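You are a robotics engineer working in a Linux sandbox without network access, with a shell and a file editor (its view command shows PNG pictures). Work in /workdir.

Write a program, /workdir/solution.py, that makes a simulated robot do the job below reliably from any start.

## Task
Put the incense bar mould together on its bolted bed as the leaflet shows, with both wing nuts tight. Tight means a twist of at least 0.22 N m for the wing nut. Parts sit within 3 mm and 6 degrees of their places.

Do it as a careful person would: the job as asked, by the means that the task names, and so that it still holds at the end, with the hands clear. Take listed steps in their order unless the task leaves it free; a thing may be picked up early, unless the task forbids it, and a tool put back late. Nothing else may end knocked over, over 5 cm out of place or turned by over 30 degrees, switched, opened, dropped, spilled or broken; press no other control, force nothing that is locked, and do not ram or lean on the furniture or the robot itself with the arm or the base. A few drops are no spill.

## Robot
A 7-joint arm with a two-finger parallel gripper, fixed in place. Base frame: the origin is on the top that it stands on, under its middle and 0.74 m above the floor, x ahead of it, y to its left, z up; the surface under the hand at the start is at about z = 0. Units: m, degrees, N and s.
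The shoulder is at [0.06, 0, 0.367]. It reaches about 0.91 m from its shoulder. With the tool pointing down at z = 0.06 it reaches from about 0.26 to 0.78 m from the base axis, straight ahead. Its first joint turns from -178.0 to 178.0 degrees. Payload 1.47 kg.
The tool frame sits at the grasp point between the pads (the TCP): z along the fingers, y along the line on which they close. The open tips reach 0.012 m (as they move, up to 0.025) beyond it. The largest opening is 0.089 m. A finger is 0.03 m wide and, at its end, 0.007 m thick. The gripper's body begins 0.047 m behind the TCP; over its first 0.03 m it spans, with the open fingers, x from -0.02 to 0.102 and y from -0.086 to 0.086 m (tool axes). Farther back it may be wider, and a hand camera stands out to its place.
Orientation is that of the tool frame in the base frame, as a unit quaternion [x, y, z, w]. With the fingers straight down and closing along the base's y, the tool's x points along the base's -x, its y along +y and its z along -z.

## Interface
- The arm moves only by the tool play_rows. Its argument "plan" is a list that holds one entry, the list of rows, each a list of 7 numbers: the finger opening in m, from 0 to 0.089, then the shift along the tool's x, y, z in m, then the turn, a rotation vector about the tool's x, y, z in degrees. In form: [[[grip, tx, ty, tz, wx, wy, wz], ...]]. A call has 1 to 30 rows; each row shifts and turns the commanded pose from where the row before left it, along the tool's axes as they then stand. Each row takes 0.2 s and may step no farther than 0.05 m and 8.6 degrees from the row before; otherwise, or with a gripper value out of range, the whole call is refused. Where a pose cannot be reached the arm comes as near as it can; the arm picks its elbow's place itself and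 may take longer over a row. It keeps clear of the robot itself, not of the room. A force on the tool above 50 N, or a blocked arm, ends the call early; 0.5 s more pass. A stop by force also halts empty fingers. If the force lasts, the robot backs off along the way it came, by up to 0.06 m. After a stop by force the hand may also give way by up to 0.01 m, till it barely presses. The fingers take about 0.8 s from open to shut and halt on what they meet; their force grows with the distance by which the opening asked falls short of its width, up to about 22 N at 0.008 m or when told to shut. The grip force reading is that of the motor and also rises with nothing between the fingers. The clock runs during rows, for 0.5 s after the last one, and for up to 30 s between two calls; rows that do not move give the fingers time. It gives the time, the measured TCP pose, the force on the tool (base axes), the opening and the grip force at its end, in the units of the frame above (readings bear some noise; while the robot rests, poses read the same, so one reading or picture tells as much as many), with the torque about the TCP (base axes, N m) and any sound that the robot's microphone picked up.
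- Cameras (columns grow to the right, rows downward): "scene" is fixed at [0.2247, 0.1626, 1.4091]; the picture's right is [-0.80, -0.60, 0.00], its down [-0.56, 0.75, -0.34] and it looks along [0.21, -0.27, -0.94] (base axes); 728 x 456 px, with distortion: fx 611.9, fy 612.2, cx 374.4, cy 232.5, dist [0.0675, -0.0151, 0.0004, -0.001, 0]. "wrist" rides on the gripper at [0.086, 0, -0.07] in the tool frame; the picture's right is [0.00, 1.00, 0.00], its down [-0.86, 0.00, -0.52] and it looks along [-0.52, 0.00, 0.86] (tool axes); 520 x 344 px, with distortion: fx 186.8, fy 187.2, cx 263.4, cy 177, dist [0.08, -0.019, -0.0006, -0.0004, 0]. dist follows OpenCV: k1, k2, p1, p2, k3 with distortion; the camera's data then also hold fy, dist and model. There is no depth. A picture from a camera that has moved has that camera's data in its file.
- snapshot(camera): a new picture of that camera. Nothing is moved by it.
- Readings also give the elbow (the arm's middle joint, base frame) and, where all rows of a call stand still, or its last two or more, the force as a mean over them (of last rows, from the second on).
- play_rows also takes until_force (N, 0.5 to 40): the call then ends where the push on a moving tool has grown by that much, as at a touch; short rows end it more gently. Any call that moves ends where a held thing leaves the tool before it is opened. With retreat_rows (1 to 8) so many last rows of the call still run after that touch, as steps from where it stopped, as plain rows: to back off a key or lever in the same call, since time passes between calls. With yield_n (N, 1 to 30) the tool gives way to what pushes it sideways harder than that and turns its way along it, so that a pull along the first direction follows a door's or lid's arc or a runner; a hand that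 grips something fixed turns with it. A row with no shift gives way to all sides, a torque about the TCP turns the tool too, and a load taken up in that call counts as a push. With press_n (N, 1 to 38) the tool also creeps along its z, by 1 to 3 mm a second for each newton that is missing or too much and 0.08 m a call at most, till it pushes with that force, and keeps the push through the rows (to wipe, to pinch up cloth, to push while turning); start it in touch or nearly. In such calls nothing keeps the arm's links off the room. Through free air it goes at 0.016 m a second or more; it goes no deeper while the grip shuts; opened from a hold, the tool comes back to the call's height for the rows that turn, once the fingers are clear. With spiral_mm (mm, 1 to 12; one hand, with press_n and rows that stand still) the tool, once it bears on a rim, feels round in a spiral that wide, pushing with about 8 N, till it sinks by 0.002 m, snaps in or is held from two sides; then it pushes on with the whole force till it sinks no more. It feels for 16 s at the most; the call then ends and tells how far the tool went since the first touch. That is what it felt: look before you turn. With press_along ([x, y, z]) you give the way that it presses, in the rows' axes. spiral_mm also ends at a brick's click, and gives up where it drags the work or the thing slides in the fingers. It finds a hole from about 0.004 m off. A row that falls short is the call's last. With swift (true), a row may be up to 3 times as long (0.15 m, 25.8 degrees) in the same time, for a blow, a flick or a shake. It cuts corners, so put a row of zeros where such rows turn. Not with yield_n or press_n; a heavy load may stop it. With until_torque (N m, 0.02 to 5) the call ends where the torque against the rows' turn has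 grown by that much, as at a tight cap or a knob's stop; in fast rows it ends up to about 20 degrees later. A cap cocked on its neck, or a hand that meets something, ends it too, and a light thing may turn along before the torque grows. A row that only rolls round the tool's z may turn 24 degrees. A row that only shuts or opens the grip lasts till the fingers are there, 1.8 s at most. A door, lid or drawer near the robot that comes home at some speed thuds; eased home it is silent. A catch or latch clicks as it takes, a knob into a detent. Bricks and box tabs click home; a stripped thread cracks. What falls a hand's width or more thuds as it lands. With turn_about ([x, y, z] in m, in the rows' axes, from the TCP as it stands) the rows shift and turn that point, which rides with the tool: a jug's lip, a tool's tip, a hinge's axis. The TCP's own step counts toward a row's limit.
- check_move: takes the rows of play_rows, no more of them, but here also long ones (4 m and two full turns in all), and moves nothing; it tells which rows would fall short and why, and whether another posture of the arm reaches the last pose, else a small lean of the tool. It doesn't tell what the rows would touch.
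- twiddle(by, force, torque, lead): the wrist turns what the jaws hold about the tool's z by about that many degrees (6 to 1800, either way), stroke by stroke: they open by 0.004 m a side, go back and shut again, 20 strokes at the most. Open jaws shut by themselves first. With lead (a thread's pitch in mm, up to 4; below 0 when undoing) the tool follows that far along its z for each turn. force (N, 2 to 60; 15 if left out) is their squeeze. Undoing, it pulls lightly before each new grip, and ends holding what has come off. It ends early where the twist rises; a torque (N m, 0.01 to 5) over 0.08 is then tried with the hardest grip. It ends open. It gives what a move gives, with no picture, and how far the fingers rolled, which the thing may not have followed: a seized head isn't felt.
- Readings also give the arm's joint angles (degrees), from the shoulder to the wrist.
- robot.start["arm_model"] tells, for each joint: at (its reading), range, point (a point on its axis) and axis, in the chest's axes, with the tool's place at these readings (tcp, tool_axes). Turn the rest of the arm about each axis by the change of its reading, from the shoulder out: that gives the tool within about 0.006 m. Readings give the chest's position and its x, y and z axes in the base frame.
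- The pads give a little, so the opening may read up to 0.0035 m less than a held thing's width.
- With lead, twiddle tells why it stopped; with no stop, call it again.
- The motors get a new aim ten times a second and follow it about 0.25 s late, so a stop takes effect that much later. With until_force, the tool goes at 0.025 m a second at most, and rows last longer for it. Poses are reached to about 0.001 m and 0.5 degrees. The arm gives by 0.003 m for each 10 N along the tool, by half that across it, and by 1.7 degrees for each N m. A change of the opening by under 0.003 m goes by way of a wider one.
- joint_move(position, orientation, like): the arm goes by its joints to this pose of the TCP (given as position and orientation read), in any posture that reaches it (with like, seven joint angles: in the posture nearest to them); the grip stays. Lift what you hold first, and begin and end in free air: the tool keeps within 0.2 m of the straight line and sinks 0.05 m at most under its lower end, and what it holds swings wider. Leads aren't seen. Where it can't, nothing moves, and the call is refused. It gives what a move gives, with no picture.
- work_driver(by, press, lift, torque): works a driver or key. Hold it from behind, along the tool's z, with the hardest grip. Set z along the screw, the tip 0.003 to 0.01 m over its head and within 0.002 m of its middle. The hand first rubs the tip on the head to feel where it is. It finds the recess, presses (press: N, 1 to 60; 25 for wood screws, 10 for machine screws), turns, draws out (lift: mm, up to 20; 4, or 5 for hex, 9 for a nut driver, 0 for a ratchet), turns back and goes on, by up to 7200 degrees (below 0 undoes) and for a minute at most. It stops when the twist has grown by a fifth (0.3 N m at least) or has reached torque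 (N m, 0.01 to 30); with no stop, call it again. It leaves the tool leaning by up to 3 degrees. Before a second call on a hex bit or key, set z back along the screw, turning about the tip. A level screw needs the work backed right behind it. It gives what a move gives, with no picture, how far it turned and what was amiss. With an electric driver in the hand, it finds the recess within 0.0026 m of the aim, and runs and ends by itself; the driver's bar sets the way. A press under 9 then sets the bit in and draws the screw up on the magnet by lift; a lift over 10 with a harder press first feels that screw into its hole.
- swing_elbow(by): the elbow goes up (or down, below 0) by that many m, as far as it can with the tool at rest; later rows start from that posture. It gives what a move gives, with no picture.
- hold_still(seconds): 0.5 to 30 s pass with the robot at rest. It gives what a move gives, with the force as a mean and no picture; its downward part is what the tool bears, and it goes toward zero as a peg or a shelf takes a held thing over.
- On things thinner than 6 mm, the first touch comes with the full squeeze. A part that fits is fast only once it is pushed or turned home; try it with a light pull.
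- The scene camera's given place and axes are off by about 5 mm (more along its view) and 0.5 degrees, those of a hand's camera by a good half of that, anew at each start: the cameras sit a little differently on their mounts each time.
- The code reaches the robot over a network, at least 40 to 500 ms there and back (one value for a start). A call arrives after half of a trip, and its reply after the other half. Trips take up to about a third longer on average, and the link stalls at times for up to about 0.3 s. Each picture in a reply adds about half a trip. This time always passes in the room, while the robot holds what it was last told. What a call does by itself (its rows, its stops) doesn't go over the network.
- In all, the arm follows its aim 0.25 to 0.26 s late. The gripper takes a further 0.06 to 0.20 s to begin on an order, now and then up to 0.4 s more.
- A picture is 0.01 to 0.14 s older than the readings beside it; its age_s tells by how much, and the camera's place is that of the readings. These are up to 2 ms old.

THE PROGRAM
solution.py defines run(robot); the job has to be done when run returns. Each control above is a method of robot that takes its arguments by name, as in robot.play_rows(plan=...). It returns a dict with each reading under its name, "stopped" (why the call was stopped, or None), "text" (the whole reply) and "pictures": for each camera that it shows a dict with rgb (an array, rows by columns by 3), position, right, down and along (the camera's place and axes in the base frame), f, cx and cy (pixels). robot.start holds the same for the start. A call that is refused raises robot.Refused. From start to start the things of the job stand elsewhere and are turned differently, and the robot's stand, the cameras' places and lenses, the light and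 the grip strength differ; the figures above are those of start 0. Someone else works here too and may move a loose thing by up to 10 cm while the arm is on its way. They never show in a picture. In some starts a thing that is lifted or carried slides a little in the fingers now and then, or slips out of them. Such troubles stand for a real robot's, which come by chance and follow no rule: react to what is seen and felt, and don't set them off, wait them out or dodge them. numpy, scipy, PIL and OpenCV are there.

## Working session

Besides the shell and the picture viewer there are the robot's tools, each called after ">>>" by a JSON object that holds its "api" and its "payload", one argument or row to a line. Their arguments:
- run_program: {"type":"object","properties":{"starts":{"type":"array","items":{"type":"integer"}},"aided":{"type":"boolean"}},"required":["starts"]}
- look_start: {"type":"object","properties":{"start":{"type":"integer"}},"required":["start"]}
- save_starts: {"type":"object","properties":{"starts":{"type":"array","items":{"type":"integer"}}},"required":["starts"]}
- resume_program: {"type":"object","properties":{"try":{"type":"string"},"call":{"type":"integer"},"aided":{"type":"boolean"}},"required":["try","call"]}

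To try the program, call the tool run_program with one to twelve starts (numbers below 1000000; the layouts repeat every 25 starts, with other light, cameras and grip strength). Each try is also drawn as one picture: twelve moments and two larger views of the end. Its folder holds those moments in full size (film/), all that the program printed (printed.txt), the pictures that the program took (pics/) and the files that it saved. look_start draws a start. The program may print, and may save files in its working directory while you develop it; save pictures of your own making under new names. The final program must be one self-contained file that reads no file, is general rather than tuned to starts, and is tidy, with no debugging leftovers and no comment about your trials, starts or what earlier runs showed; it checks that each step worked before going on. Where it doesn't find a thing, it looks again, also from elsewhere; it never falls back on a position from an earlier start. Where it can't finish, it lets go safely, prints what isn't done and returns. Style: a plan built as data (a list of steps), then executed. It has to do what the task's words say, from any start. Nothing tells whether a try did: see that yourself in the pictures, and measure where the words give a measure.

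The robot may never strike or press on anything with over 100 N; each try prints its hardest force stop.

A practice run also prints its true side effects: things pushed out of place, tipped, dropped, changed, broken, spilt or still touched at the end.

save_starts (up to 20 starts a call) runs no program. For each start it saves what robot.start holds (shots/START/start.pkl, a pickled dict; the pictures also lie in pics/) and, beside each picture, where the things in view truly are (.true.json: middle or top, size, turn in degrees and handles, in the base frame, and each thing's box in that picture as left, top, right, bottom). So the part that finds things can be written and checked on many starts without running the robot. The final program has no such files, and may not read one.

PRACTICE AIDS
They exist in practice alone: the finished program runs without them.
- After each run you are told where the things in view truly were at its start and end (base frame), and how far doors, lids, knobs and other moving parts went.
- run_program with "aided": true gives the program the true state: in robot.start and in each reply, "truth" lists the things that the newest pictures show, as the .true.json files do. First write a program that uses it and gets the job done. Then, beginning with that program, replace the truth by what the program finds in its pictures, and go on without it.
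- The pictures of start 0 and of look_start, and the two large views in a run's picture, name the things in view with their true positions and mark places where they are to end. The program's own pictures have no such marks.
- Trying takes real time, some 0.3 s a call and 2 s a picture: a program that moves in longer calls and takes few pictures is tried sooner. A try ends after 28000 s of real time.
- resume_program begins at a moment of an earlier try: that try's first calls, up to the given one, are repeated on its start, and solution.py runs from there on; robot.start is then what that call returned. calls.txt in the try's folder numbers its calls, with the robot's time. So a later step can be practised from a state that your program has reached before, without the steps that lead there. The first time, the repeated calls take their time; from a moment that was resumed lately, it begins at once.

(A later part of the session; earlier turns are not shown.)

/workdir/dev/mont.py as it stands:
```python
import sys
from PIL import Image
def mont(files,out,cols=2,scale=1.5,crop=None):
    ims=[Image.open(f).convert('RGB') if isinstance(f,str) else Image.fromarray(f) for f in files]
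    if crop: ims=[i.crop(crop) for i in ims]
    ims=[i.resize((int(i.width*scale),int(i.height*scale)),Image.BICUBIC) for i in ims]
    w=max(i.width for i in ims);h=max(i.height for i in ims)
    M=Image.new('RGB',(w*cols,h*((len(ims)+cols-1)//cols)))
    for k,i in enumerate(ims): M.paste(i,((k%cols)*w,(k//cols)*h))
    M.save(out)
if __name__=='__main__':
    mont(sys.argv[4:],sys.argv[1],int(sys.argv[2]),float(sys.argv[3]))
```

>>> {"api": "run_program", "payload": {
  "starts": [0,6,12],
  "aided": true
}}

```text
start 0: the program ran to its end; ended at 34 s after 18 calls; force stops 0; side effects: none; picture: runs/008_start0/film.png
truly, at the start (base frame, m): mould liner middle [0.211, -0.368, 0.017], turned 179.0 degrees; end comb middle [0.523, -0.052, 0.015], turned -18.0 degrees; end comb middle [0.2, -0.227, 0.015], turned 171.0 degrees; mould wall middle [0.693, -0.107, 0.023], turned -174.0 degrees; mould wall middle [0.696, -0.138, 0.023], turned -174.0 degrees; mould wall middle [0.7, -0.168, 0.023], turned -174.0 degrees; mould wall middle [0.703, -0.199, 0.023], turned -174.0 degrees; rammer middle [0.525, -0.338, 0.024], turned 169.0 degrees; rammer middle [0.712, -0.277, 0.032], turned -174.0 degrees; rammer middle [0.716, -0.316, 0.032], turned -174.0 degrees; press bar middle [0.126, -0.175, 0.006], turned 172.0 degrees; wing nut middle [0.395, -0.353, 0.011], turned -54.0 degrees; wing nut middle [0.29, -0.306, 0.011], turned -8.0 degrees
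truly, at the end (base frame, m): mould liner middle [0.211, -0.368, 0.017], turned 179.0 degrees; end comb middle [0.523, -0.052, 0.015], turned -18.0 degrees; end comb middle [0.2, -0.227, 0.015], turned 171.0 degrees; mould wall middle [0.693, -0.107, 0.023], turned -174.0 degrees; mould wall middle [0.696, -0.138, 0.023], turned -174.0 degrees; mould wall middle [0.7, -0.168, 0.023], turned -174.0 degrees; mould wall middle [0.703, -0.199, 0.023], turned -174.0 degrees; rammer middle [0.525, -0.338, 0.024], turned 169.0 degrees; rammer middle [0.712, -0.277, 0.032], turned -174.0 degrees; rammer middle [0.716, -0.316, 0.032], turned -174.0 degrees; press bar middle [0.126, -0.175, 0.006], turned 172.0 degrees; wing nut middle [0.395, -0.353, 0.011], turned -54.0 degrees; wing nut middle [0.29, -0.306, 0.011], turned -8.0 degrees; mould leaflet middle [0.435, -0.534, 0.133], turned 180.0 degrees; parts rack middle [0.704, -0.211, 0.009], turned -174.0 degrees
first [  9.1 -28.1   0.5 137.4   0.4  50.8  -0.5] None
[ 0.42258037 -0.43495817] 7.938419345642947
survey [-38.2 -22.6 -32.4 140.3 -17.8  45.1  13.5] None
survey [-21.2  -3.  -27.  126.8  -2.1  35.9   1.6] None
survey [-18.8  29.6 -16.3  91.7  13.2  35.1  -8. ] None
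cal [-12.3  42.9 -44.7  96.6  35.5  55.6 109.9] None
cal [-17.7  24.8 -34.7 105.7  17.2  54.9  35.2] None
cal [-37.2  29.5 -16.2 109.4  11.6  42.4 -55.2] None
cal [ -51.8   30.5   -0.5   98.7    0.2   50.6 -131.9] None
cal [ 0.42258037 -0.43495817  0.        ] 7.938419345642947 inf [0. 0. 0. 0. 0. 0.] [-0.00026185  0.00085871 -0.00010178]

start 6: the program ran to its end; ended at 32 s after 18 calls; force stops 0; side effects: none; picture: runs/008_start6/film.png
truly, at the start (base frame, m): mould liner middle [0.418, 0.172, 0.017], turned -94.0 degrees; end comb middle [0.264, 0.193, 0.015], turned -69.0 degrees; end comb middle [0.398, 0.334, 0.015], turned -101.0 degrees; mould wall middle [0.163, 0.664, 0.023], turned -93.0 degrees; mould wall middle [0.194, 0.662, 0.023], turned -93.0 degrees; mould wall middle [0.225, 0.66, 0.023], turned -93.0 degrees; mould wall middle [0.256, 0.658, 0.023], turned -93.0 degrees; rammer middle [0.294, 0.656, 0.032], turned -93.0 degrees; rammer middle [0.334, 0.654, 0.032], turned -93.0 degrees; rammer middle [0.374, 0.651, 0.032], turned -93.0 degrees; press bar middle [0.282, 0.072, 0.006], turned -74.0 degrees; wing nut middle [0.432, 0.404, 0.011], turned 87.0 degrees; wing nut middle [0.113, 0.339, 0.011], turned -172.0 degrees; mould leaflet middle [0.575, 0.384, 0.133], turned -92.0 degrees
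truly, at the end (base frame, m): mould liner middle [0.418, 0.172, 0.017], turned -94.0 degrees; end comb middle [0.264, 0.193, 0.015], turned -69.0 degrees; end comb middle [0.398, 0.334, 0.015], turned -101.0 degrees; mould wall middle [0.163, 0.664, 0.023], turned -93.0 degrees; mould wall middle [0.194, 0.662, 0.023], turned -93.0 degrees; mould wall middle [0.225, 0.66, 0.023], turned -93.0 degrees; mould wall middle [0.256, 0.658, 0.023], turned -93.0 degrees; rammer middle [0.294, 0.656, 0.032], turned -93.0 degrees; rammer middle [0.334, 0.654, 0.032], turned -93.0 degrees; rammer middle [0.374, 0.651, 0.032], turned -93.0 degrees; press bar middle [0.282, 0.072, 0.006], turned -74.0 degrees; wing nut middle [0.432, 0.404, 0.011], turned 87.0 degrees; wing nut middle [0.113, 0.339, 0.011], turned -172.0 degrees; mould leaflet middle [0.581, 0.384, 0.133], turned -91.0 degrees
first [  8.5 -28.1   1.  137.3   1.   50.9  -1.3] None
[0.50790644 0.33083735] 56.88317666756596
survey [ 18.2 -50.7   5.2 160.7   5.5  54.7  -4.4] None
survey [ 2.180e+01 -2.400e+00  1.560e+01  1.271e+02  3.000e-01  3.530e+01
 -1.000e-01] None
survey [ 34.5  45.4  14.   65.7 -13.6  45.1   6.9] None
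cal [ 48.9  31.1 -11.8 102.2   8.   47.5 126.9] None
cal [ 36.7  18.9   2.  109.4  -0.9  51.5  48. ] None
cal [ 22.4  27.5  13.3 111.8  -9.7  41.9 -40.5] None
cal [   8.9   32.4   29.8  100.8  -19.6   52.  -119.1] None
cal [0.50790644 0.33083735 0.        ] 56.88317666756596 inf [ 1.02353279  4.73057205  0.38866016 -0.54901501 -2.42701629 -1.65993038] [ 6.76007008e-04 -6.96299871e-04 -6.68140275e-05]

start 12: the program ran to its end; ended at 31 s after 18 calls; force stops 0; side effects: none; picture: runs/008_start12/film.png
truly, at the start (base frame, m): mould liner middle [0.418, -0.178, 0.017], turned -139.0 degrees; end comb middle [0.553, -0.018, 0.015], turned 78.0 degrees; end comb middle [0.359, 0.252, 0.015], turned -151.0 degrees; mould wall middle [0.598, 0.313, 0.023], turned -123.0 degrees; mould wall middle [0.624, 0.296, 0.023], turned -123.0 degrees; mould wall middle [0.65, 0.279, 0.023], turned -123.0 degrees; mould wall middle [0.676, 0.263, 0.023], turned -123.0 degrees; rammer middle [0.708, 0.242, 0.032], turned -123.0 degrees; rammer middle [0.411, 0.179, 0.024], turned 50.0 degrees; rammer middle [0.894, 0.106, 0.024], turned 67.0 degrees; press bar middle [0.262, -0.128, 0.006], turned -113.0 degrees; wing nut middle [0.279, -0.025, 0.011], turned 158.0 degrees; wing nut middle [0.262, 0.086, 0.011], turned -8.0 degrees; mould leaflet middle [0.674, -0.141, 0.133], turned -134.0 degrees
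truly, at the end (base frame, m): mould liner middle [0.418, -0.178, 0.017], turned -139.0 degrees; end comb middle [0.553, -0.018, 0.015], turned 78.0 degrees; end comb middle [0.359, 0.252, 0.015], turned -151.0 degrees; mould wall middle [0.598, 0.313, 0.023], turned -123.0 degrees; mould wall middle [0.624, 0.296, 0.023], turned -123.0 degrees; mould wall middle [0.65, 0.279, 0.023], turned -123.0 degrees; mould wall middle [0.676, 0.263, 0.023], turned -123.0 degrees; rammer middle [0.708, 0.242, 0.032], turned -123.0 degrees; rammer middle [0.411, 0.179, 0.024], turned 50.0 degrees; rammer middle [0.894, 0.106, 0.024], turned 67.0 degrees; press bar middle [0.262, -0.128, 0.006], turned -113.0 degrees; wing nut middle [0.279, -0.025, 0.011], turned 158.0 degrees; wing nut middle [0.262, 0.086, 0.011], turned -8.0 degrees; mould leaflet middle [0.674, -0.141, 0.133], turned -134.0 degrees; liner rest middle [0.418, -0.178, 0.007], turned -139.0 degrees; parts rack middle [0.686, 0.256, 0.009], turned -123.0 degrees
truly, parts that move: brown mailer right inner wall turns from 90 (shut) to 0 (open) degrees: -0 at the start, -0 to -0 on the way, -0 at the end
first [  9.  -28.    0.6 137.1   0.6  51.1  -0.6] None
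[0.46175588 0.08189889] 44.72720826023015
survey [-10.  -84.5  -4.8 170.9  -6.1  78.4   5.9] None
survey [ 11.7 -34.5   0.7 154.4   1.   40.1  -1.5] None
survey [ 17.9  13.    7.2 115.2  -3.9  26.9   3.2] None
cal [ 24.6   7.4 -10.1 137.6   2.1  35.2 131.5] None
cal [ 23.   -6.7  -8.9 141.2  -1.5  45.4  48.9] None
cal [ 20.6   4.9 -11.4 145.8   2.4  29.1 -49.6] None
cal [  15.1    4.7   -6.3  136.2    0.7   39.4 -133.1] None
cal [4.63856236e-01 8.09905510e-02 7.81799811e-05] 44.81155430158674 0.10756719416123844 [ 0.34618842 -0.50454291  1.57383301  3.67538479 -1.00791083  0.13400994] [ 0.00066009 -0.00026611 -0.00015895]
```

```bash
cd /workdir; tail -n 30 runs/00[89]*/printed.txt runs/010*/printed.txt
```

```text
==> runs/008_start0/printed.txt <==
first [  9.1 -28.1   0.5 137.4   0.4  50.8  -0.5] None
[ 0.42258037 -0.43495817] 7.938419345642947
survey [-38.2 -22.6 -32.4 140.3 -17.8  45.1  13.5] None
survey [-21.2  -3.  -27.  126.8  -2.1  35.9   1.6] None
survey [-18.8  29.6 -16.3  91.7  13.2  35.1  -8. ] None
cal [-12.3  42.9 -44.7  96.6  35.5  55.6 109.9] None
cal [-17.7  24.8 -34.7 105.7  17.2  54.9  35.2] None
cal [-37.2  29.5 -16.2 109.4  11.6  42.4 -55.2] None
cal [ -51.8   30.5   -0.5   98.7    0.2   50.6 -131.9] None
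cal [ 0.42258037 -0.43495817  0.        ] 7.938419345642947 inf [0. 0. 0. 0. 0. 0.] [-0.00026185  0.00085871 -0.00010178]

==> runs/008_start12/printed.txt <==
first [  9.  -28.    0.6 137.1   0.6  51.1  -0.6] None
[0.46175588 0.08189889] 44.72720826023015
survey [-10.  -84.5  -4.8 170.9  -6.1  78.4   5.9] None
survey [ 11.7 -34.5   0.7 154.4   1.   40.1  -1.5] None
survey [ 17.9  13.    7.2 115.2  -3.9  26.9   3.2] None
cal [ 24.6   7.4 -10.1 137.6   2.1  35.2 131.5] None
cal [ 23.   -6.7  -8.9 141.2  -1.5  45.4  48.9] None
cal [ 20.6   4.9 -11.4 145.8   2.4  29.1 -49.6] None
cal [  15.1    4.7   -6.3  136.2    0.7   39.4 -133.1] None
cal [4.63856236e-01 8.09905510e-02 7.81799811e-05] 44.81155430158674 0.10756719416123844 [ 0.34618842 -0.50454291  1.57383301  3.67538479 -1.00791083  0.13400994] [ 0.00066009 -0.00026611 -0.00015895]

==> runs/008_start6/printed.txt <==
first [  8.5 -28.1   1.  137.3   1.   50.9  -1.3] None
[0.50790644 0.33083735] 56.88317666756596
survey [ 18.2 -50.7   5.2 160.7   5.5  54.7  -4.4] None
survey [ 2.180e+01 -2.400e+00  1.560e+01  1.271e+02  3.000e-01  3.530e+01
 -1.000e-01] None
survey [ 34.5  45.4  14.   65.7 -13.6  45.1   6.9] None
cal [ 48.9  31.1 -11.8 102.2   8.   47.5 126.9] None
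cal [ 36.7  18.9   2.  109.4  -0.9  51.5  48. ] None
cal [ 22.4  27.5  13.3 111.8  -9.7  41.9 -40.5] None
cal [   8.9   32.4   29.8  100.8  -19.6   52.  -119.1] None
cal [0.50790644 0.33083735 0.        ] 56.88317666756596 inf [ 1.02353279  4.73057205  0.38866016 -0.54901501 -2.42701629 -1.65993038] [ 6.76007008e-04 -6.96299871e-04 -6.68140275e-05]tail: cannot open 'runs/010*/printed.txt' for reading: No such file or directory
```

```bash
cd /workdir; ls runs/008_start0/pics | head -8; python3 dev/mont.py /tmp/a.png 2 1.5 runs/008_start0/pics/00[45]_wrist.png runs/008_start6/pics/00[45]_wrist.png runs/008_start12/pics/00[4-8]_wrist.png
```

```text
000_scene.json
000_scene.png
000_wrist.json
000_wrist.png
005_wrist.json
005_wrist.png
008_wrist.json
008_wrist.png
```

View /tmp/a.png

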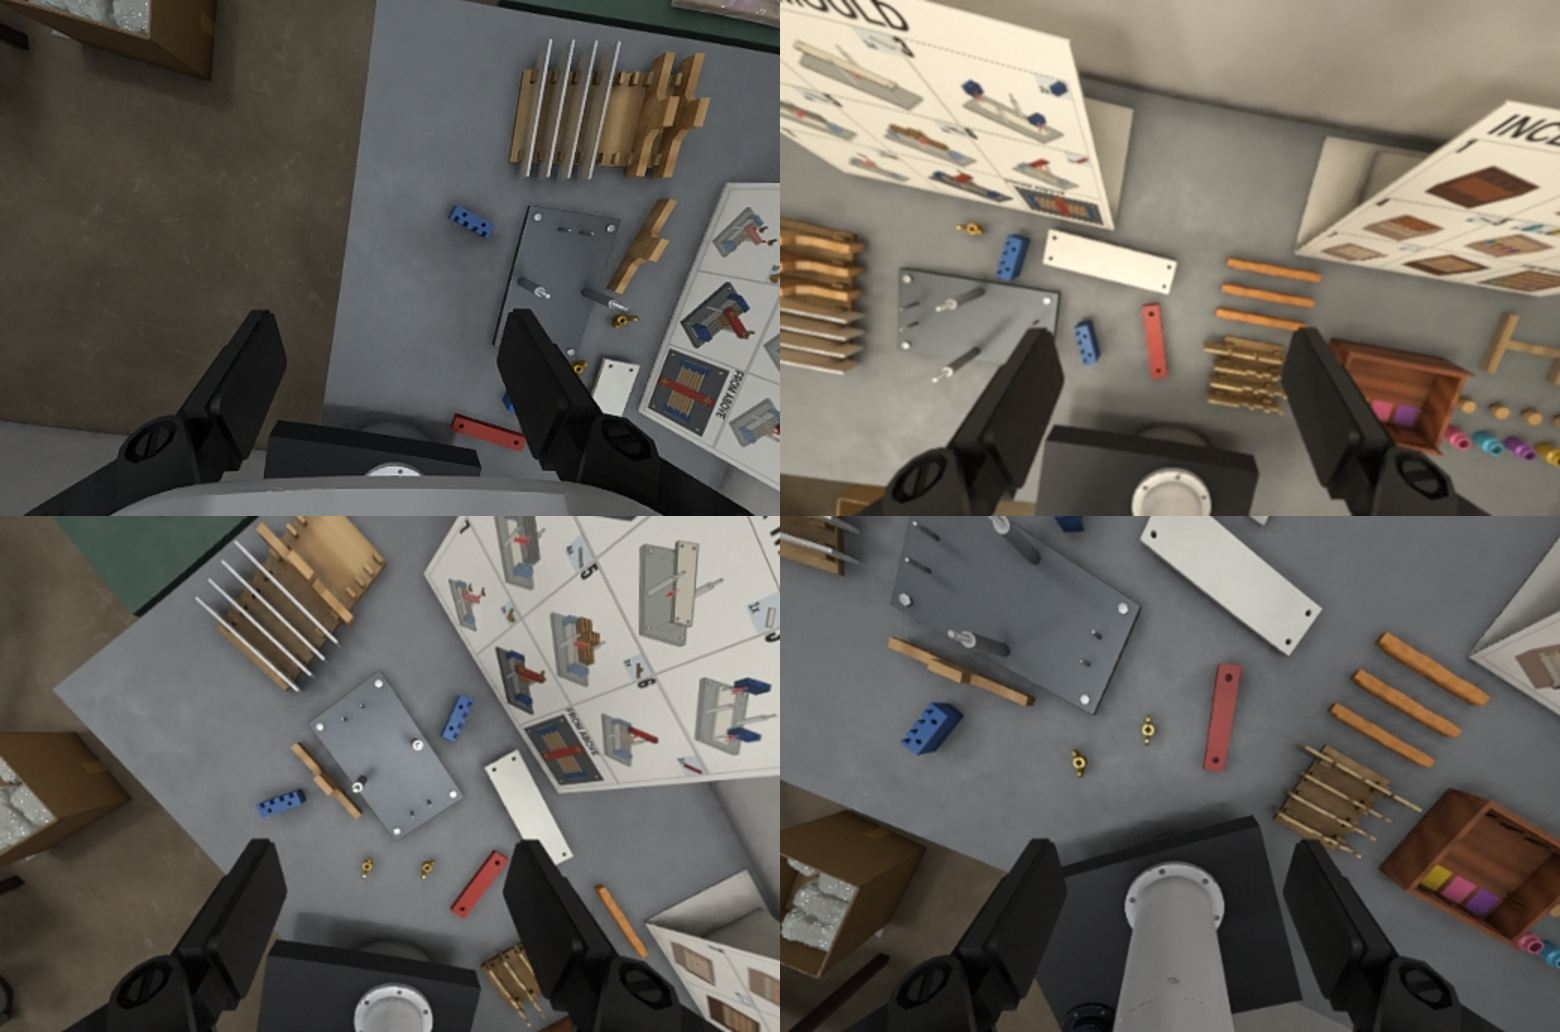

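```bash
cd /workdir && ls -la . src dev runs && cat src/a_base.py src/b_shapes.py src/c_view.py
```

```text
.:
total 48
drwxr-xr-x  8 agent agent  4096 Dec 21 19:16 .
drwxr-xr-x 22 root  root   4096 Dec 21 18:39 ..
drwxr-xr-x  2 agent agent  4096 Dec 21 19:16 dev
drwxr-xr-x  2 agent agent  4096 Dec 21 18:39 pics
drwxr-xr-x 10 agent agent  4096 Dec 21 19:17 runs
drwxr-xr-x 42 agent agent  4096 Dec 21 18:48 shots
-rw-r--r--  1 agent agent 15008 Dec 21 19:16 solution.py
drwxr-xr-x  2 agent agent  4096 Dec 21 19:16 src
drwxr-xr-x  3 agent agent  4096 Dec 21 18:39 start0

dev:
total 84
drwxr-xr-x 2 agent agent 4096 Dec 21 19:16 .
drwxr-xr-x 8 agent agent 4096 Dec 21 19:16 ..
-rw-r--r-- 1 agent agent 1543 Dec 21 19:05 arm2.py
-rw-r--r-- 1 agent agent 2278 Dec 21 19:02 cam0.py
-rw-r--r-- 1 agent agent  715 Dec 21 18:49 e1.py
-rw-r--r-- 1 agent agent 2844 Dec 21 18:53 e2.py
-rw-r--r-- 1 agent agent  879 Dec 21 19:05 e3.py
-rw-r--r-- 1 agent agent 1181 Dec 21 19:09 e4.py
-rw-r--r-- 1 agent agent 1320 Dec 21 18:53 kin.py
-rw-r--r-- 1 agent agent 1881 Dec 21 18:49 lib0.py
-rw-r--r-- 1 agent agent  613 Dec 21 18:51 mont.py
-rw-r--r-- 1 agent agent  901 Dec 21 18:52 t1.py
-rw-r--r-- 1 agent agent  281 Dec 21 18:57 t2.py
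-rw-r--r-- 1 agent agent  829 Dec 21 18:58 t3.py
-rw-r--r-- 1 agent agent  662 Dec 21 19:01 t4.py
-rw-r--r-- 1 agent agent 1929 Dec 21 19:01 t5.py
-rw-r--r-- 1 agent agent 1136 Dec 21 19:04 t6.py
-rw-r--r-- 1 agent agent  661 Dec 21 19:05 t7.py
-rw-r--r-- 1 agent agent  605 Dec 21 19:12 t8.py
-rw-r--r-- 1 agent agent  595 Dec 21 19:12 t9.py
-rw-r--r-- 1 agent agent 1197 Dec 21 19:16 tail_survey.py

runs:
total 40
drwxr-xr-x 10 agent agent 4096 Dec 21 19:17 .
drwxr-xr-x  8 agent agent 4096 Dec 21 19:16 ..
drwxr-xr-x  3 agent agent 4096 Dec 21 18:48 003_start11
drwxr-xr-x  4 agent agent 4096 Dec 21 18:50 004_start2
drwxr-xr-x  4 agent agent 4096 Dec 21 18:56 005_start2
drwxr-xr-x  4 agent agent 4096 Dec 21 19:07 006_start2
drwxr-xr-x  4 agent agent 4096 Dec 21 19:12 007_start11
drwxr-xr-x  4 agent agent 4096 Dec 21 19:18 008_start0
drwxr-xr-x  4 agent agent 4096 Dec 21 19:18 008_start12
drwxr-xr-x  4 agent agent 4096 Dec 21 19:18 008_start6

src:
total 32
drwxr-xr-x 2 agent agent 4096 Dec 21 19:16 .
drwxr-xr-x 8 agent agent 4096 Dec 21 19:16 ..
-rw-r--r-- 1 agent agent 1888 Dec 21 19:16 a_base.py
-rw-r--r-- 1 agent agent  292 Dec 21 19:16 b_shapes.py
-rw-r--r-- 1 agent agent 3427 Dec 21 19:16 c_view.py
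-rw-r--r-- 1 agent agent 3730 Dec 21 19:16 e_bed.py
-rw-r--r-- 1 agent agent 4474 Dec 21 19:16 f_arm.py
"""Assembles the incense bar mould on its bolted bed, in the order of its leaflet.

All seeing is done with the wrist camera: known shapes are fitted to its pictures, on the
table, in the fingers and again in their seats. Poses are 4x4 matrices in metres; the
drawings of the parts and of the hand are in millimetres.
"""
import itertools
from dataclasses import dataclass, field

import cv2
import numpy as np
from scipy import ndimage
from scipy.optimize import least_squares
from scipy.spatial.transform import Rotation

MM = 0.001
UP = np.array([0.0, 0.0, 1.0])


class Setback(Exception):
    """A step went wrong in a way that another attempt may mend."""


# ---------------------------------------------------------------- poses

def pose(xyz=(0, 0, 0), yaw=0.0, pitch=0.0, roll=0.0):
    T = np.eye(4)
    T[:3, :3] = Rotation.from_euler("ZYX", [yaw, pitch, roll], degrees=True).as_matrix()
    T[:3, 3] = xyz
    return T


def motion(v):
    """The pose for a shift v[:3] (m) and a rotation vector v[3:] (rad)."""
    T = np.eye(4)
    T[:3, :3] = Rotation.from_rotvec(v[3:6]).as_matrix()
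    T[:3, 3] = v[:3]
    return T


def as_motion(T):
    return np.r_[T[:3, 3], Rotation.from_matrix(T[:3, :3]).as_rotvec()]


def inv(T):
    return np.linalg.inv(T)


def apply(T, points):
    return np.asarray(points) @ T[:3, :3].T + T[:3, 3]


def raised(T, dz):
    return pose((0, 0, dz)) @ T


def yaw_of(T):
    return np.degrees(np.arctan2(T[1, 0], T[0, 0]))


def wrap(angle, period=360.0):
    return (angle + period / 2) % period - period / 2


def angle_between(A, B):
    return np.degrees(np.linalg.norm(as_motion(inv(A) @ B)[3:]))


def distance(A, B):
    return np.linalg.norm(A[:3, 3] - B[:3, 3])


def hand_pose(xyz, yaw, lean=0.0):
    """Fingers down, the camera's side towards yaw; a lean swings the tips to that side."""
    return pose(xyz, yaw, -lean, 180.0)


SHOULDER = np.array([0.06, 0.0, 0.367])
WIDEST = 0.089
BOLT_RADIUS = 6.5 * MM
BOLTS = np.array([(x, y, 15.0) for x in (113, -113) for y in (60.5, -60.5)]) * MM
PIN_TIPS = np.array([(x, y, 40.3) for x in (99, -99) for y in (18, -18)]) * MM
COLLARS = np.array([(0, 56, 75), (0, -56, 75)]) * MM
# ---------------------------------------------------------------- pictures

MOUNT = np.array([[0.0, -0.8563, -0.5165, 0.08625],
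                  [1.0, 0.0, 0.0, 0.0],
                  [0.0, -0.5165, 0.8563, -0.06995],
                  [0.0, 0.0, 0.0, 1.0]])


class Lens:
    """What the wrist camera's pictures share: the error of its mount and its colour cast."""

    def __init__(self):
        self.error = np.eye(4)
        self.gain = np.ones(3, np.float32)


class View:
    """A wrist picture with the poses of the camera and of the hand."""

    def __init__(self, picture, lens, opening):
        self.lens, self.opening = lens, opening
        self.raw = np.asarray(picture["rgb"])
        self.size = np.array(self.raw.shape[1::-1])
        self.focus = np.array([picture["f"], picture.get("fy", picture["f"])])
        self.centre = np.array([picture["cx"], picture["cy"]])
        self.dist = np.array(picture.get("dist", np.zeros(5)), float)
        axes = np.column_stack([picture[k] for k in ("right", "down", "along")])
        self.given = np.eye(4)
        self.given[:3, :3] = Rotation.from_matrix(axes).as_matrix()
        self.given[:3, 3] = picture["position"]
        self.hand = self.given @ inv(MOUNT)

    @property
    def camera(self):
        return self.given @ self.lens.error

    @property
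    def rgb(self):
        return self.raw.astype(np.float32) * self.lens.gain

    def project(self, points):
        """Pixels of base-frame points; far off the picture for points out of the lens's field."""
        camera = self.camera
        q = (np.asarray(points) - camera[:3, 3]) @ camera[:3, :3]
        depth = np.maximum(q[..., 2], 1e-4)
        x, y = q[..., 0] / depth, q[..., 1] / depth
        r = x * x + y * y
        k1, k2, p1, p2, k3 = self.dist
        gain = 1 + r * (k1 + r * (k2 + r * k3))
        uv = np.stack([x * gain + 2 * p1 * x * y + p2 * (r + 2 * x * x),
                       y * gain + 2 * p2 * x * y + p1 * (r + 2 * y * y)], -1)
        return np.where((r < 3.2)[..., None], uv * self.focus + self.centre, -1000.0)

    def on_plane(self, pixels, z):
        """Where the rays of these pixels meet the level plane at height z."""
        K = np.array([[self.focus[0], 0, self.centre[0]], [0, self.focus[1], self.centre[1]], [0, 0, 1]])
        flat = cv2.undistortPoints(np.asarray(pixels, float).reshape(-1, 1, 2), K, self.dist)
        camera = self.camera
        rays = np.c_[flat.reshape(-1, 2), np.ones(len(flat))] @ camera[:3, :3].T
        return camera[:3, 3] + rays * ((z - camera[2, 3]) / np.minimum(rays[:, 2], -1e-3))[:, None]

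    def in_frame(self, pixels, margin):
        return np.all((pixels > margin) & (pixels < self.size - 1 - margin), axis=-1)


def sample(image, pixels):
    pixels = np.asarray(pixels)
    return ndimage.map_coordinates(image, [pixels[..., 1], pixels[..., 0]], order=1, mode="nearest")


def peaks(image, size, floor):
    """Pixels (column, row) of the local maxima above floor, the highest first."""
    top = (image >= cv2.dilate(image, np.ones((size, size), np.uint8))) & (image > floor)
    rows, columns = np.nonzero(top)
    order = np.argsort(-image[rows, columns])
    return np.c_[columns, rows][order]


def vertex(before, at, after):
    """Offset of a parabola's top from the middle one of three samples."""
    return np.clip(0.5 * (before - after) / np.minimum(before - 2 * at + after, -1e-9), -1, 1)
```

```bash
cd /workdir && cat src/e_bed.py src/f_arm.py dev/tail_survey.py dev/kin.py dev/mont.py dev/cam0.py
```

```text
# ---------------------------------------------------------------- finding the bed

def spot_image(view, radius):
    """How much brighter than its surroundings a white spot of this radius (px) is."""
    white = view.rgb.min(axis=2)
    around = cv2.GaussianBlur(white, (0, 0), 1.6 * radius)
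    return (cv2.GaussianBlur(white, (0, 0), 0.7 * radius) - around) / (around + 10)


def spot_bed(view):
    """The bed's rough pose, from its four bolt heads and two stud collars, or None."""
    scale = view.focus[0] / view.camera[2, 3]
    spots = spot_image(view, max(1.5, BOLT_RADIUS * scale))
    pixels = peaks(spots, 5, 0.03)[:400]
    if len(pixels) < 4:
        return None
    places = view.on_plane(pixels, BOLTS[0, 2])
    apart = np.linalg.norm(places[:, None] - places[None], axis=2)
    best, best_score = None, 0.045
    for i, j in zip(*np.nonzero(np.triu(abs(apart - 2 * np.hypot(*BOLTS[0, :2])) < 6 * MM))):
        across = places[j] - places[i]
        for side in (1, -1):
            yaw = np.arctan2(across[1], across[0]) + side * np.arctan2(BOLTS[0, 1], BOLTS[0, 0])
            bed = pose((places[i] + places[j]) * [0.5, 0.5, 0], np.degrees(yaw))
            marks = view.project(apply(bed, np.vstack([BOLTS, COLLARS])))
            if view.in_frame(marks, 2).all():
                strength = np.sort(sample(spots, marks))
                score = strength[0] + 0.5 * strength[1]
                if score > best_score:
                    best, best_score = bed, score
    if best is not None and best[:2, 0] @ (best[:2, 3] - SHOULDER[:2]) < 0:
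        best = best @ pose(yaw=180)
    return best


def find_spot(view, point, radius, reach):
    """The pixel of the white spot within reach (px) of where this point should show, or None."""
    pixel = view.project(point)
    if not view.in_frame(pixel, reach + 2) or view.hidden(point[None])[0]:
        return None
    size = max(1.0, radius * view.focus[0] / np.linalg.norm(point - view.camera[:3, 3]))
    corner = np.round(pixel).astype(int) - reach
    window = spot_image(view, size)[corner[1]:corner[1] + 2 * reach + 1, corner[0]:corner[0] + 2 * reach + 1]
    row, column = np.unravel_index(window.argmax(), window.shape)
    if min(row, column) == 0 or max(row, column) == 2 * reach or window[row, column] < 0.025:
        return None
    return corner + [column + vertex(*window[row, column - 1:column + 2]),
                     row + vertex(*window[row - 1:row + 2, column])]


def calibrate(views, bed, lens):
    """Fits the bed's pose and the camera mount's error together; gives the pose and the misfit (px)."""
    bolts = [(point, BOLT_RADIUS, 0.4) for point in BOLTS]
    pins = [(point, 1.5 * MM, 1.0) for point in PIN_TIPS]
    spread = np.r_[[3 * MM] * 3, [0.006] * 3, 0.02, 0.02, 0.7 * MM, 0.1]
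    guess = np.zeros(10)

    def placed(v):
        lens.error = motion(v[:6])
        return bed @ pose(v[6:9], np.degrees(v[9]))

    for marks, reach in ((bolts, 11), (bolts + pins, 4), (bolts + pins, 3)):
        T = placed(guess)
        seen = [(view, point, weight, find_spot(view, apply(T, point), radius, reach))
                for view in views for point, radius, weight in marks]
        seen = [entry for entry in seen if entry[3] is not None]
        if len(seen) < 2 * len(views):
            return bed, np.inf

        def misfit(v):
            T = placed(v)
            gaps = [weight * (view.project(apply(T, point)) - pixel) for view, point, weight, pixel in seen]
            return np.r_[np.concatenate(gaps), 0.15 * v / spread]

        result = least_squares(misfit, guess, loss="soft_l1", f_scale=0.15, x_scale=spread)
        guess = result.x
    return placed(guess), np.percentile(abs(result.fun[:-10]), 75)


# ---------------------------------------------------------------- the arm

def wrist_state(hand):
    """For a hand pose with the elbow up: the shoulder-to-wrist distance, and the last joint's angle."""
    flange = hand[:3, 3] - 0.247 * hand[:3, 2] - SHOULDER
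    outward = flange * [1, 1, 0]
    outward = outward - (outward @ hand[:3, 2]) * hand[:3, 2]
    outward /= np.linalg.norm(outward)
    roll = np.degrees(np.arctan2(-outward @ hand[:3, 1], outward @ hand[:3, 0]))
    return np.linalg.norm(flange - 0.076 * outward), roll


def azimuth(T):
    return np.degrees(np.arctan2(T[1, 3] - SHOULDER[1], T[0, 3] - SHOULDER[0]))


def sweep(A, B, step=0.035):
    """Poses from A to B round the shoulder, turning the way that the last joint's range allows."""
    def polar(T):
        local = pose(yaw=-azimuth(T)) @ T
        axis = np.cross(-UP, local[:3, 2])
        sine = np.linalg.norm(axis)
        lean = axis * np.arcsin(min(sine, 1.0)) / max(sine, 1e-9)
        upright = motion(np.r_[0, 0, 0, -lean]) @ local
        return np.r_[np.linalg.norm(T[:2, 3] - SHOULDER[:2]), azimuth(T), T[2, 3], yaw_of(upright), lean]

    def cartesian(v):
        turned = motion(np.r_[v[0], 0, v[2], v[4:]]) @ hand_pose((0, 0, 0), v[3])
        return pose(SHOULDER * [1, 1, 0], v[1]) @ turned

    a, b = polar(A), polar(B)
    change = abs(b - a)
    length = np.linalg.norm([change[0], max(a[0], b[0]) * np.radians(change[1]), change[2]])
    turn = abs(b[1] + b[3] - a[1] - a[3]) + np.degrees(np.linalg.norm(change[4:]))
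    count = int(np.ceil(max(length / step, turn / 7.5, 1)))
    return [cartesian(a + (b - a) * k / count) for k in range(1, count + 1)]


def line(A, B, step=0.03):
    """Poses on the straight way from A to B."""
    v = as_motion(inv(A) @ B)
    count = int(np.ceil(max(np.linalg.norm(v[:3]) / step, np.degrees(np.linalg.norm(v[3:])) / 7.5, 1)))
    return [A @ motion(v * k / count) for k in range(1, count + 1)]


class Arm:
    """Moves the hand through absolute poses, and keeps the newest readings."""

    def __init__(self, robot):
        self.robot = robot
        self.lens = Lens()
        self.grip = WIDEST
        self.bias = np.zeros(3)
        self.looks = 0
        self.read(robot.start)

    def read(self, reply):
        self.reply = reply
        self.hand = np.eye(4)
        self.hand[:3, :3] = Rotation.from_quat(reply["orientation"]).as_matrix()
        self.hand[:3, 3] = reply["position"] + self.bias
        self.opening = reply["width"]
        self.force = np.array(reply["ft_force"])
        self.joints = np.array(reply["joint angles"])
        return reply.get("stopped")

    def play(self, rows, **options):
        """Plays rows of steps with the present grip; gives the reason if they were stopped."""
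        for first in range(0, len(rows), 30):
            plan = [[self.grip, *map(float, row)] for row in rows[first:first + 30]]
            stopped = self.read(self.robot.play_rows(plan=[plan], **options))
            if stopped:
                return stopped
        return None

    def follow(self, poses, rest=0, **options):
        steps = [as_motion(inv(a) @ b) for a, b in zip([self.hand] + poses, poses)]
        rows = [np.r_[v[:3], np.degrees(v[3:])] for v in steps] + [np.zeros(6)] * rest
        return self.play(rows, **options)

    def move(self, goal, step=0.03, **options):
        return self.follow(line(self.hand, goal, step), **options)

    def lift(self, dz, step=0.02, **options):
        return self.move(raised(self.hand, dz), step, **options)

    def set_grip(self, opening):
        self.grip = float(np.clip(opening, 0.0, WIDEST))
        self.play([np.zeros(6)] * 2)

    def unfold(self, goal):
        """Goes to goal by the joints, into the posture with the elbow up."""
        like = [azimuth(goal), 0.0, 0.0, 125.0, 0.0, 45.0, wrist_state(goal)[1]]
        self.read(self.robot.joint_move(position=goal[:3, 3].tolist(), like=[float(q) for q in like],
                                        orientation=Rotation.from_matrix(goal[:3, :3]).as_quat().tolist()))

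    def look(self):
        """A new picture. Its camera data also tell the hand's pose more finely than the readings."""
        view = View(self.robot.snapshot(camera="wrist")["pictures"]["wrist"], self.lens, self.opening)
        self.looks += 1
        self.bias += (view.hand[:3, 3] - self.reply["position"] - self.bias) / min(self.looks, 8)
        self.hand = view.hand.copy()
        return view


import pickle
View.hidden=lambda s,p:np.zeros(len(p),bool)
def eye(place,yaw,lean):
    H=hand_pose((0,0,0),yaw,lean); H[:3,3]=place-(H@MOUNT)[:3,3]; return H
def run(robot):
    A=Arm(robot); V=[]
    def look(tag):
        v=A.look(); V.append((tag,v.raw,v.given,v.focus,v.centre,v.dist,v.opening)); print(tag,A.joints,A.reply['stopped']); return v
    A.lift(max(0,.38-A.hand[2,3]))
    A.unfold(eye(np.r_[SHOULDER[:2]+.47*np.array([np.cos(.17),np.sin(.17)]),.5],10,20)); A.play([np.zeros(6)]*2)
    v=look('first'); bed=spot_bed(v); print(bed[:2,3],yaw_of(bed))
    for x,y,z,yaw,lean in [(-.22,0,.42,None,15),(.02,0,.42,None,20),(.27,0,.40,None,25)]:
        p=apply(bed,[x,y,z]); A.follow(sweep(A.hand,eye(p,azimuth(pose(p)),lean)),rest=1); look('survey')
    az=azimuth(bed); cv=[]
    for yaw,z in [(-130,.24),(-45,.3),(45,.22),(130,.26)]:
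        a=np.radians(az+yaw); p=bed[:3,3]+[.06*np.cos(a),.06*np.sin(a),z]
        A.follow(sweep(A.hand,eye(p,az+yaw,0)),rest=1); cv.append(look('cal'))
    bed,m=calibrate(cv,bed,A.lens); print('cal',bed[:3,3],yaw_of(bed),m,as_motion(A.lens.error)*1000,A.bias)
    pickle.dump((V,bed,A.lens.error,robot.start.get('truth')),open('survey.pkl','wb'))
import numpy as np
from scipy.spatial.transform import Rotation as Rot
JP=np.array([[.06,0,.367],[.06,0,.367],[.06,0,.66],[.1125,0,.66],[.035,0,1.0025],[.035,0,1.0025],[-.041,0,1.0995]])
JA=np.array([[0,0,1.],[0,1,0],[0,0,1],[0,1,0],[0,0,1],[0,1,0],[0,0,1]])
TP=np.array([-.041,0,1.2493]); TR=np.diag([-1.,-1,1])
LO=np.array([-175,-116,-175,-3,-175,-95,-175.]);HI=np.array([175,118,175,181,175,178,175.])
def fk(q):
    R=np.eye(3);t=np.zeros(3);P=[];A=[]
    for i in range(7):
        P.append(R@JP[i]+t);A.append(R@JA[i])
        Q=Rot.from_rotvec(np.radians(q[i])*JA[i]).as_matrix()
        t=t+R@(JP[i]-Q@JP[i]);R=R@Q
    return R@TP+t,R@TR,np.array(P),np.array(A)
def ik(p,R,q0,rest=None,it=80):
    q=np.array(q0,float)
    for k in range(it):
        pp,RR,P,A=fk(q)
        e=np.r_[p-pp,0.3*Rot.from_matrix(R@RR.T).as_rotvec()]
        J=np.vstack([np.cross(A,pp-P).T,0.3*A.T])
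        Ji=J.T@np.linalg.inv(J@J.T+1e-4*np.eye(6))
        dq=Ji@e
        if k<it-15:
            n=np.zeros(7);n[2]=-np.radians(q[2]);dq+=0.3*(n-Ji@J@n)
        dq*=min(1,0.3/max(1e-9,abs(dq).max()))
        q=np.clip(q+np.degrees(dq),LO+3,HI-3)
    return q,np.linalg.norm(e)
def seed(p,R):
    az=np.degrees(np.arctan2(p[1],p[0]-.06)); yaw=np.degrees(np.arctan2(R[1,0],R[0,0]))
    return [az,20,0,110,0,50,(az-yaw+180)%360-180]
import sys
from PIL import Image
def mont(files,out,cols=2,scale=1.5,crop=None):
    ims=[Image.open(f).convert('RGB') if isinstance(f,str) else Image.fromarray(f) for f in files]
    if crop: ims=[i.crop(crop) for i in ims]
    ims=[i.resize((int(i.width*scale),int(i.height*scale)),Image.BICUBIC) for i in ims]
    w=max(i.width for i in ims);h=max(i.height for i in ims)
    M=Image.new('RGB',(w*cols,h*((len(ims)+cols-1)//cols)))
    for k,i in enumerate(ims): M.paste(i,((k%cols)*w,(k//cols)*h))
    M.save(out)
if __name__=='__main__':
    mont(sys.argv[4:],sys.argv[1],int(sys.argv[2]),float(sys.argv[3]))
import numpy as np,cv2,pickle
from scipy.spatial.transform import Rotation as Rot
from scipy.optimize import least_squares
from scipy import ndimage as ndi
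np.set_printoptions(precision=4,suppress=True,linewidth=160)
class Cam:
    def __init__(s,pic,corr=None):
        s.pic=pic; s.rgb=pic['rgb']; s.p0=np.array(pic['position'],float)
        M=np.column_stack([pic['right'],pic['down'],pic['along']]); u,_,v=np.linalg.svd(M); s.R0=u@v
        s.f=np.array([pic['f'],pic['fy']]); s.c=np.array([pic['cx'],pic['cy']]); s.d=np.array(pic['dist']); s.set(corr)
    def set(s,corr):
        if corr is None: corr=np.zeros(6)
        s.p=s.p0+s.R0@corr[:3]; s.R=s.R0@Rot.from_rotvec(corr[3:6]).as_matrix(); return s
    def proj(s,P):
        q=(np.asarray(P,float)-s.p)@s.R; x=q[...,0]/q[...,2]; y=q[...,1]/q[...,2]; r=x*x+y*y; k1,k2,p1,p2,k3=s.d
        g=1+k1*r+k2*r*r+k3*r**3
        return np.stack([x*g+2*p1*x*y+p2*(r+2*x*x),y*g+p1*(r+2*y*y)+2*p2*x*y],-1)*s.f+s.c
    def ray(s,uv):
        K=np.array([[s.f[0],0,s.c[0]],[0,s.f[1],s.c[1]],[0,0,1]])
        n=cv2.undistortPointsIter(np.array(uv,float).reshape(-1,1,2),K,s.d,None,None,(3,50,1e-9)).reshape(-1,2)
        return np.c_[n,np.ones(len(n))]@s.R.T
    def onz(s,uv,z):
        d=s.ray(uv); return s.p+d*((z-s.p[2])/d[:,2])[:,None]
def tri(cs,uvs):
    A=np.zeros((3,3));b=np.zeros(3)
    for c,uv in zip(cs,uvs):
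        d=c.ray(uv)[0];d/=np.linalg.norm(d);M=np.eye(3)-np.outer(d,d);A+=M;b+=M@c.p
    return np.linalg.solve(A,b)
def rect(c,O,ex,ey,xr,yr,k=6,grid=10,gam=.7):
    # plane picture, k px per mm; y up
    xs=np.arange(xr[0]*k,xr[1]*k)/k; ys=np.arange(yr[1]*k,yr[0]*k,-1)/k
    P=np.array(O)+(xs[None,:,None]*np.array(ex)+ys[:,None,None]*np.array(ey))/1000
    u=c.proj(P).astype(np.float32)
    im=cv2.remap((255*(c.rgb/255.)**gam).astype(np.uint8),u[...,0],u[...,1],cv2.INTER_CUBIC)
    if grid:
        for x in range(int(np.ceil(xr[0]/grid))*grid,xr[1],grid):
            for y in range(int(np.ceil(yr[0]/grid))*grid,yr[1],grid):
                cv2.drawMarker(im,(int((x-xr[0])*k),int((yr[1]-y)*k)),(255,0,0) if x and y else (0,255,0),cv2.MARKER_CROSS,5,1)
    return im
def ax(yaw):
    a=np.radians(yaw);return np.array([np.cos(a),np.sin(a),0]),np.array([-np.sin(a),np.cos(a),0]),np.array([0,0,1.])
```

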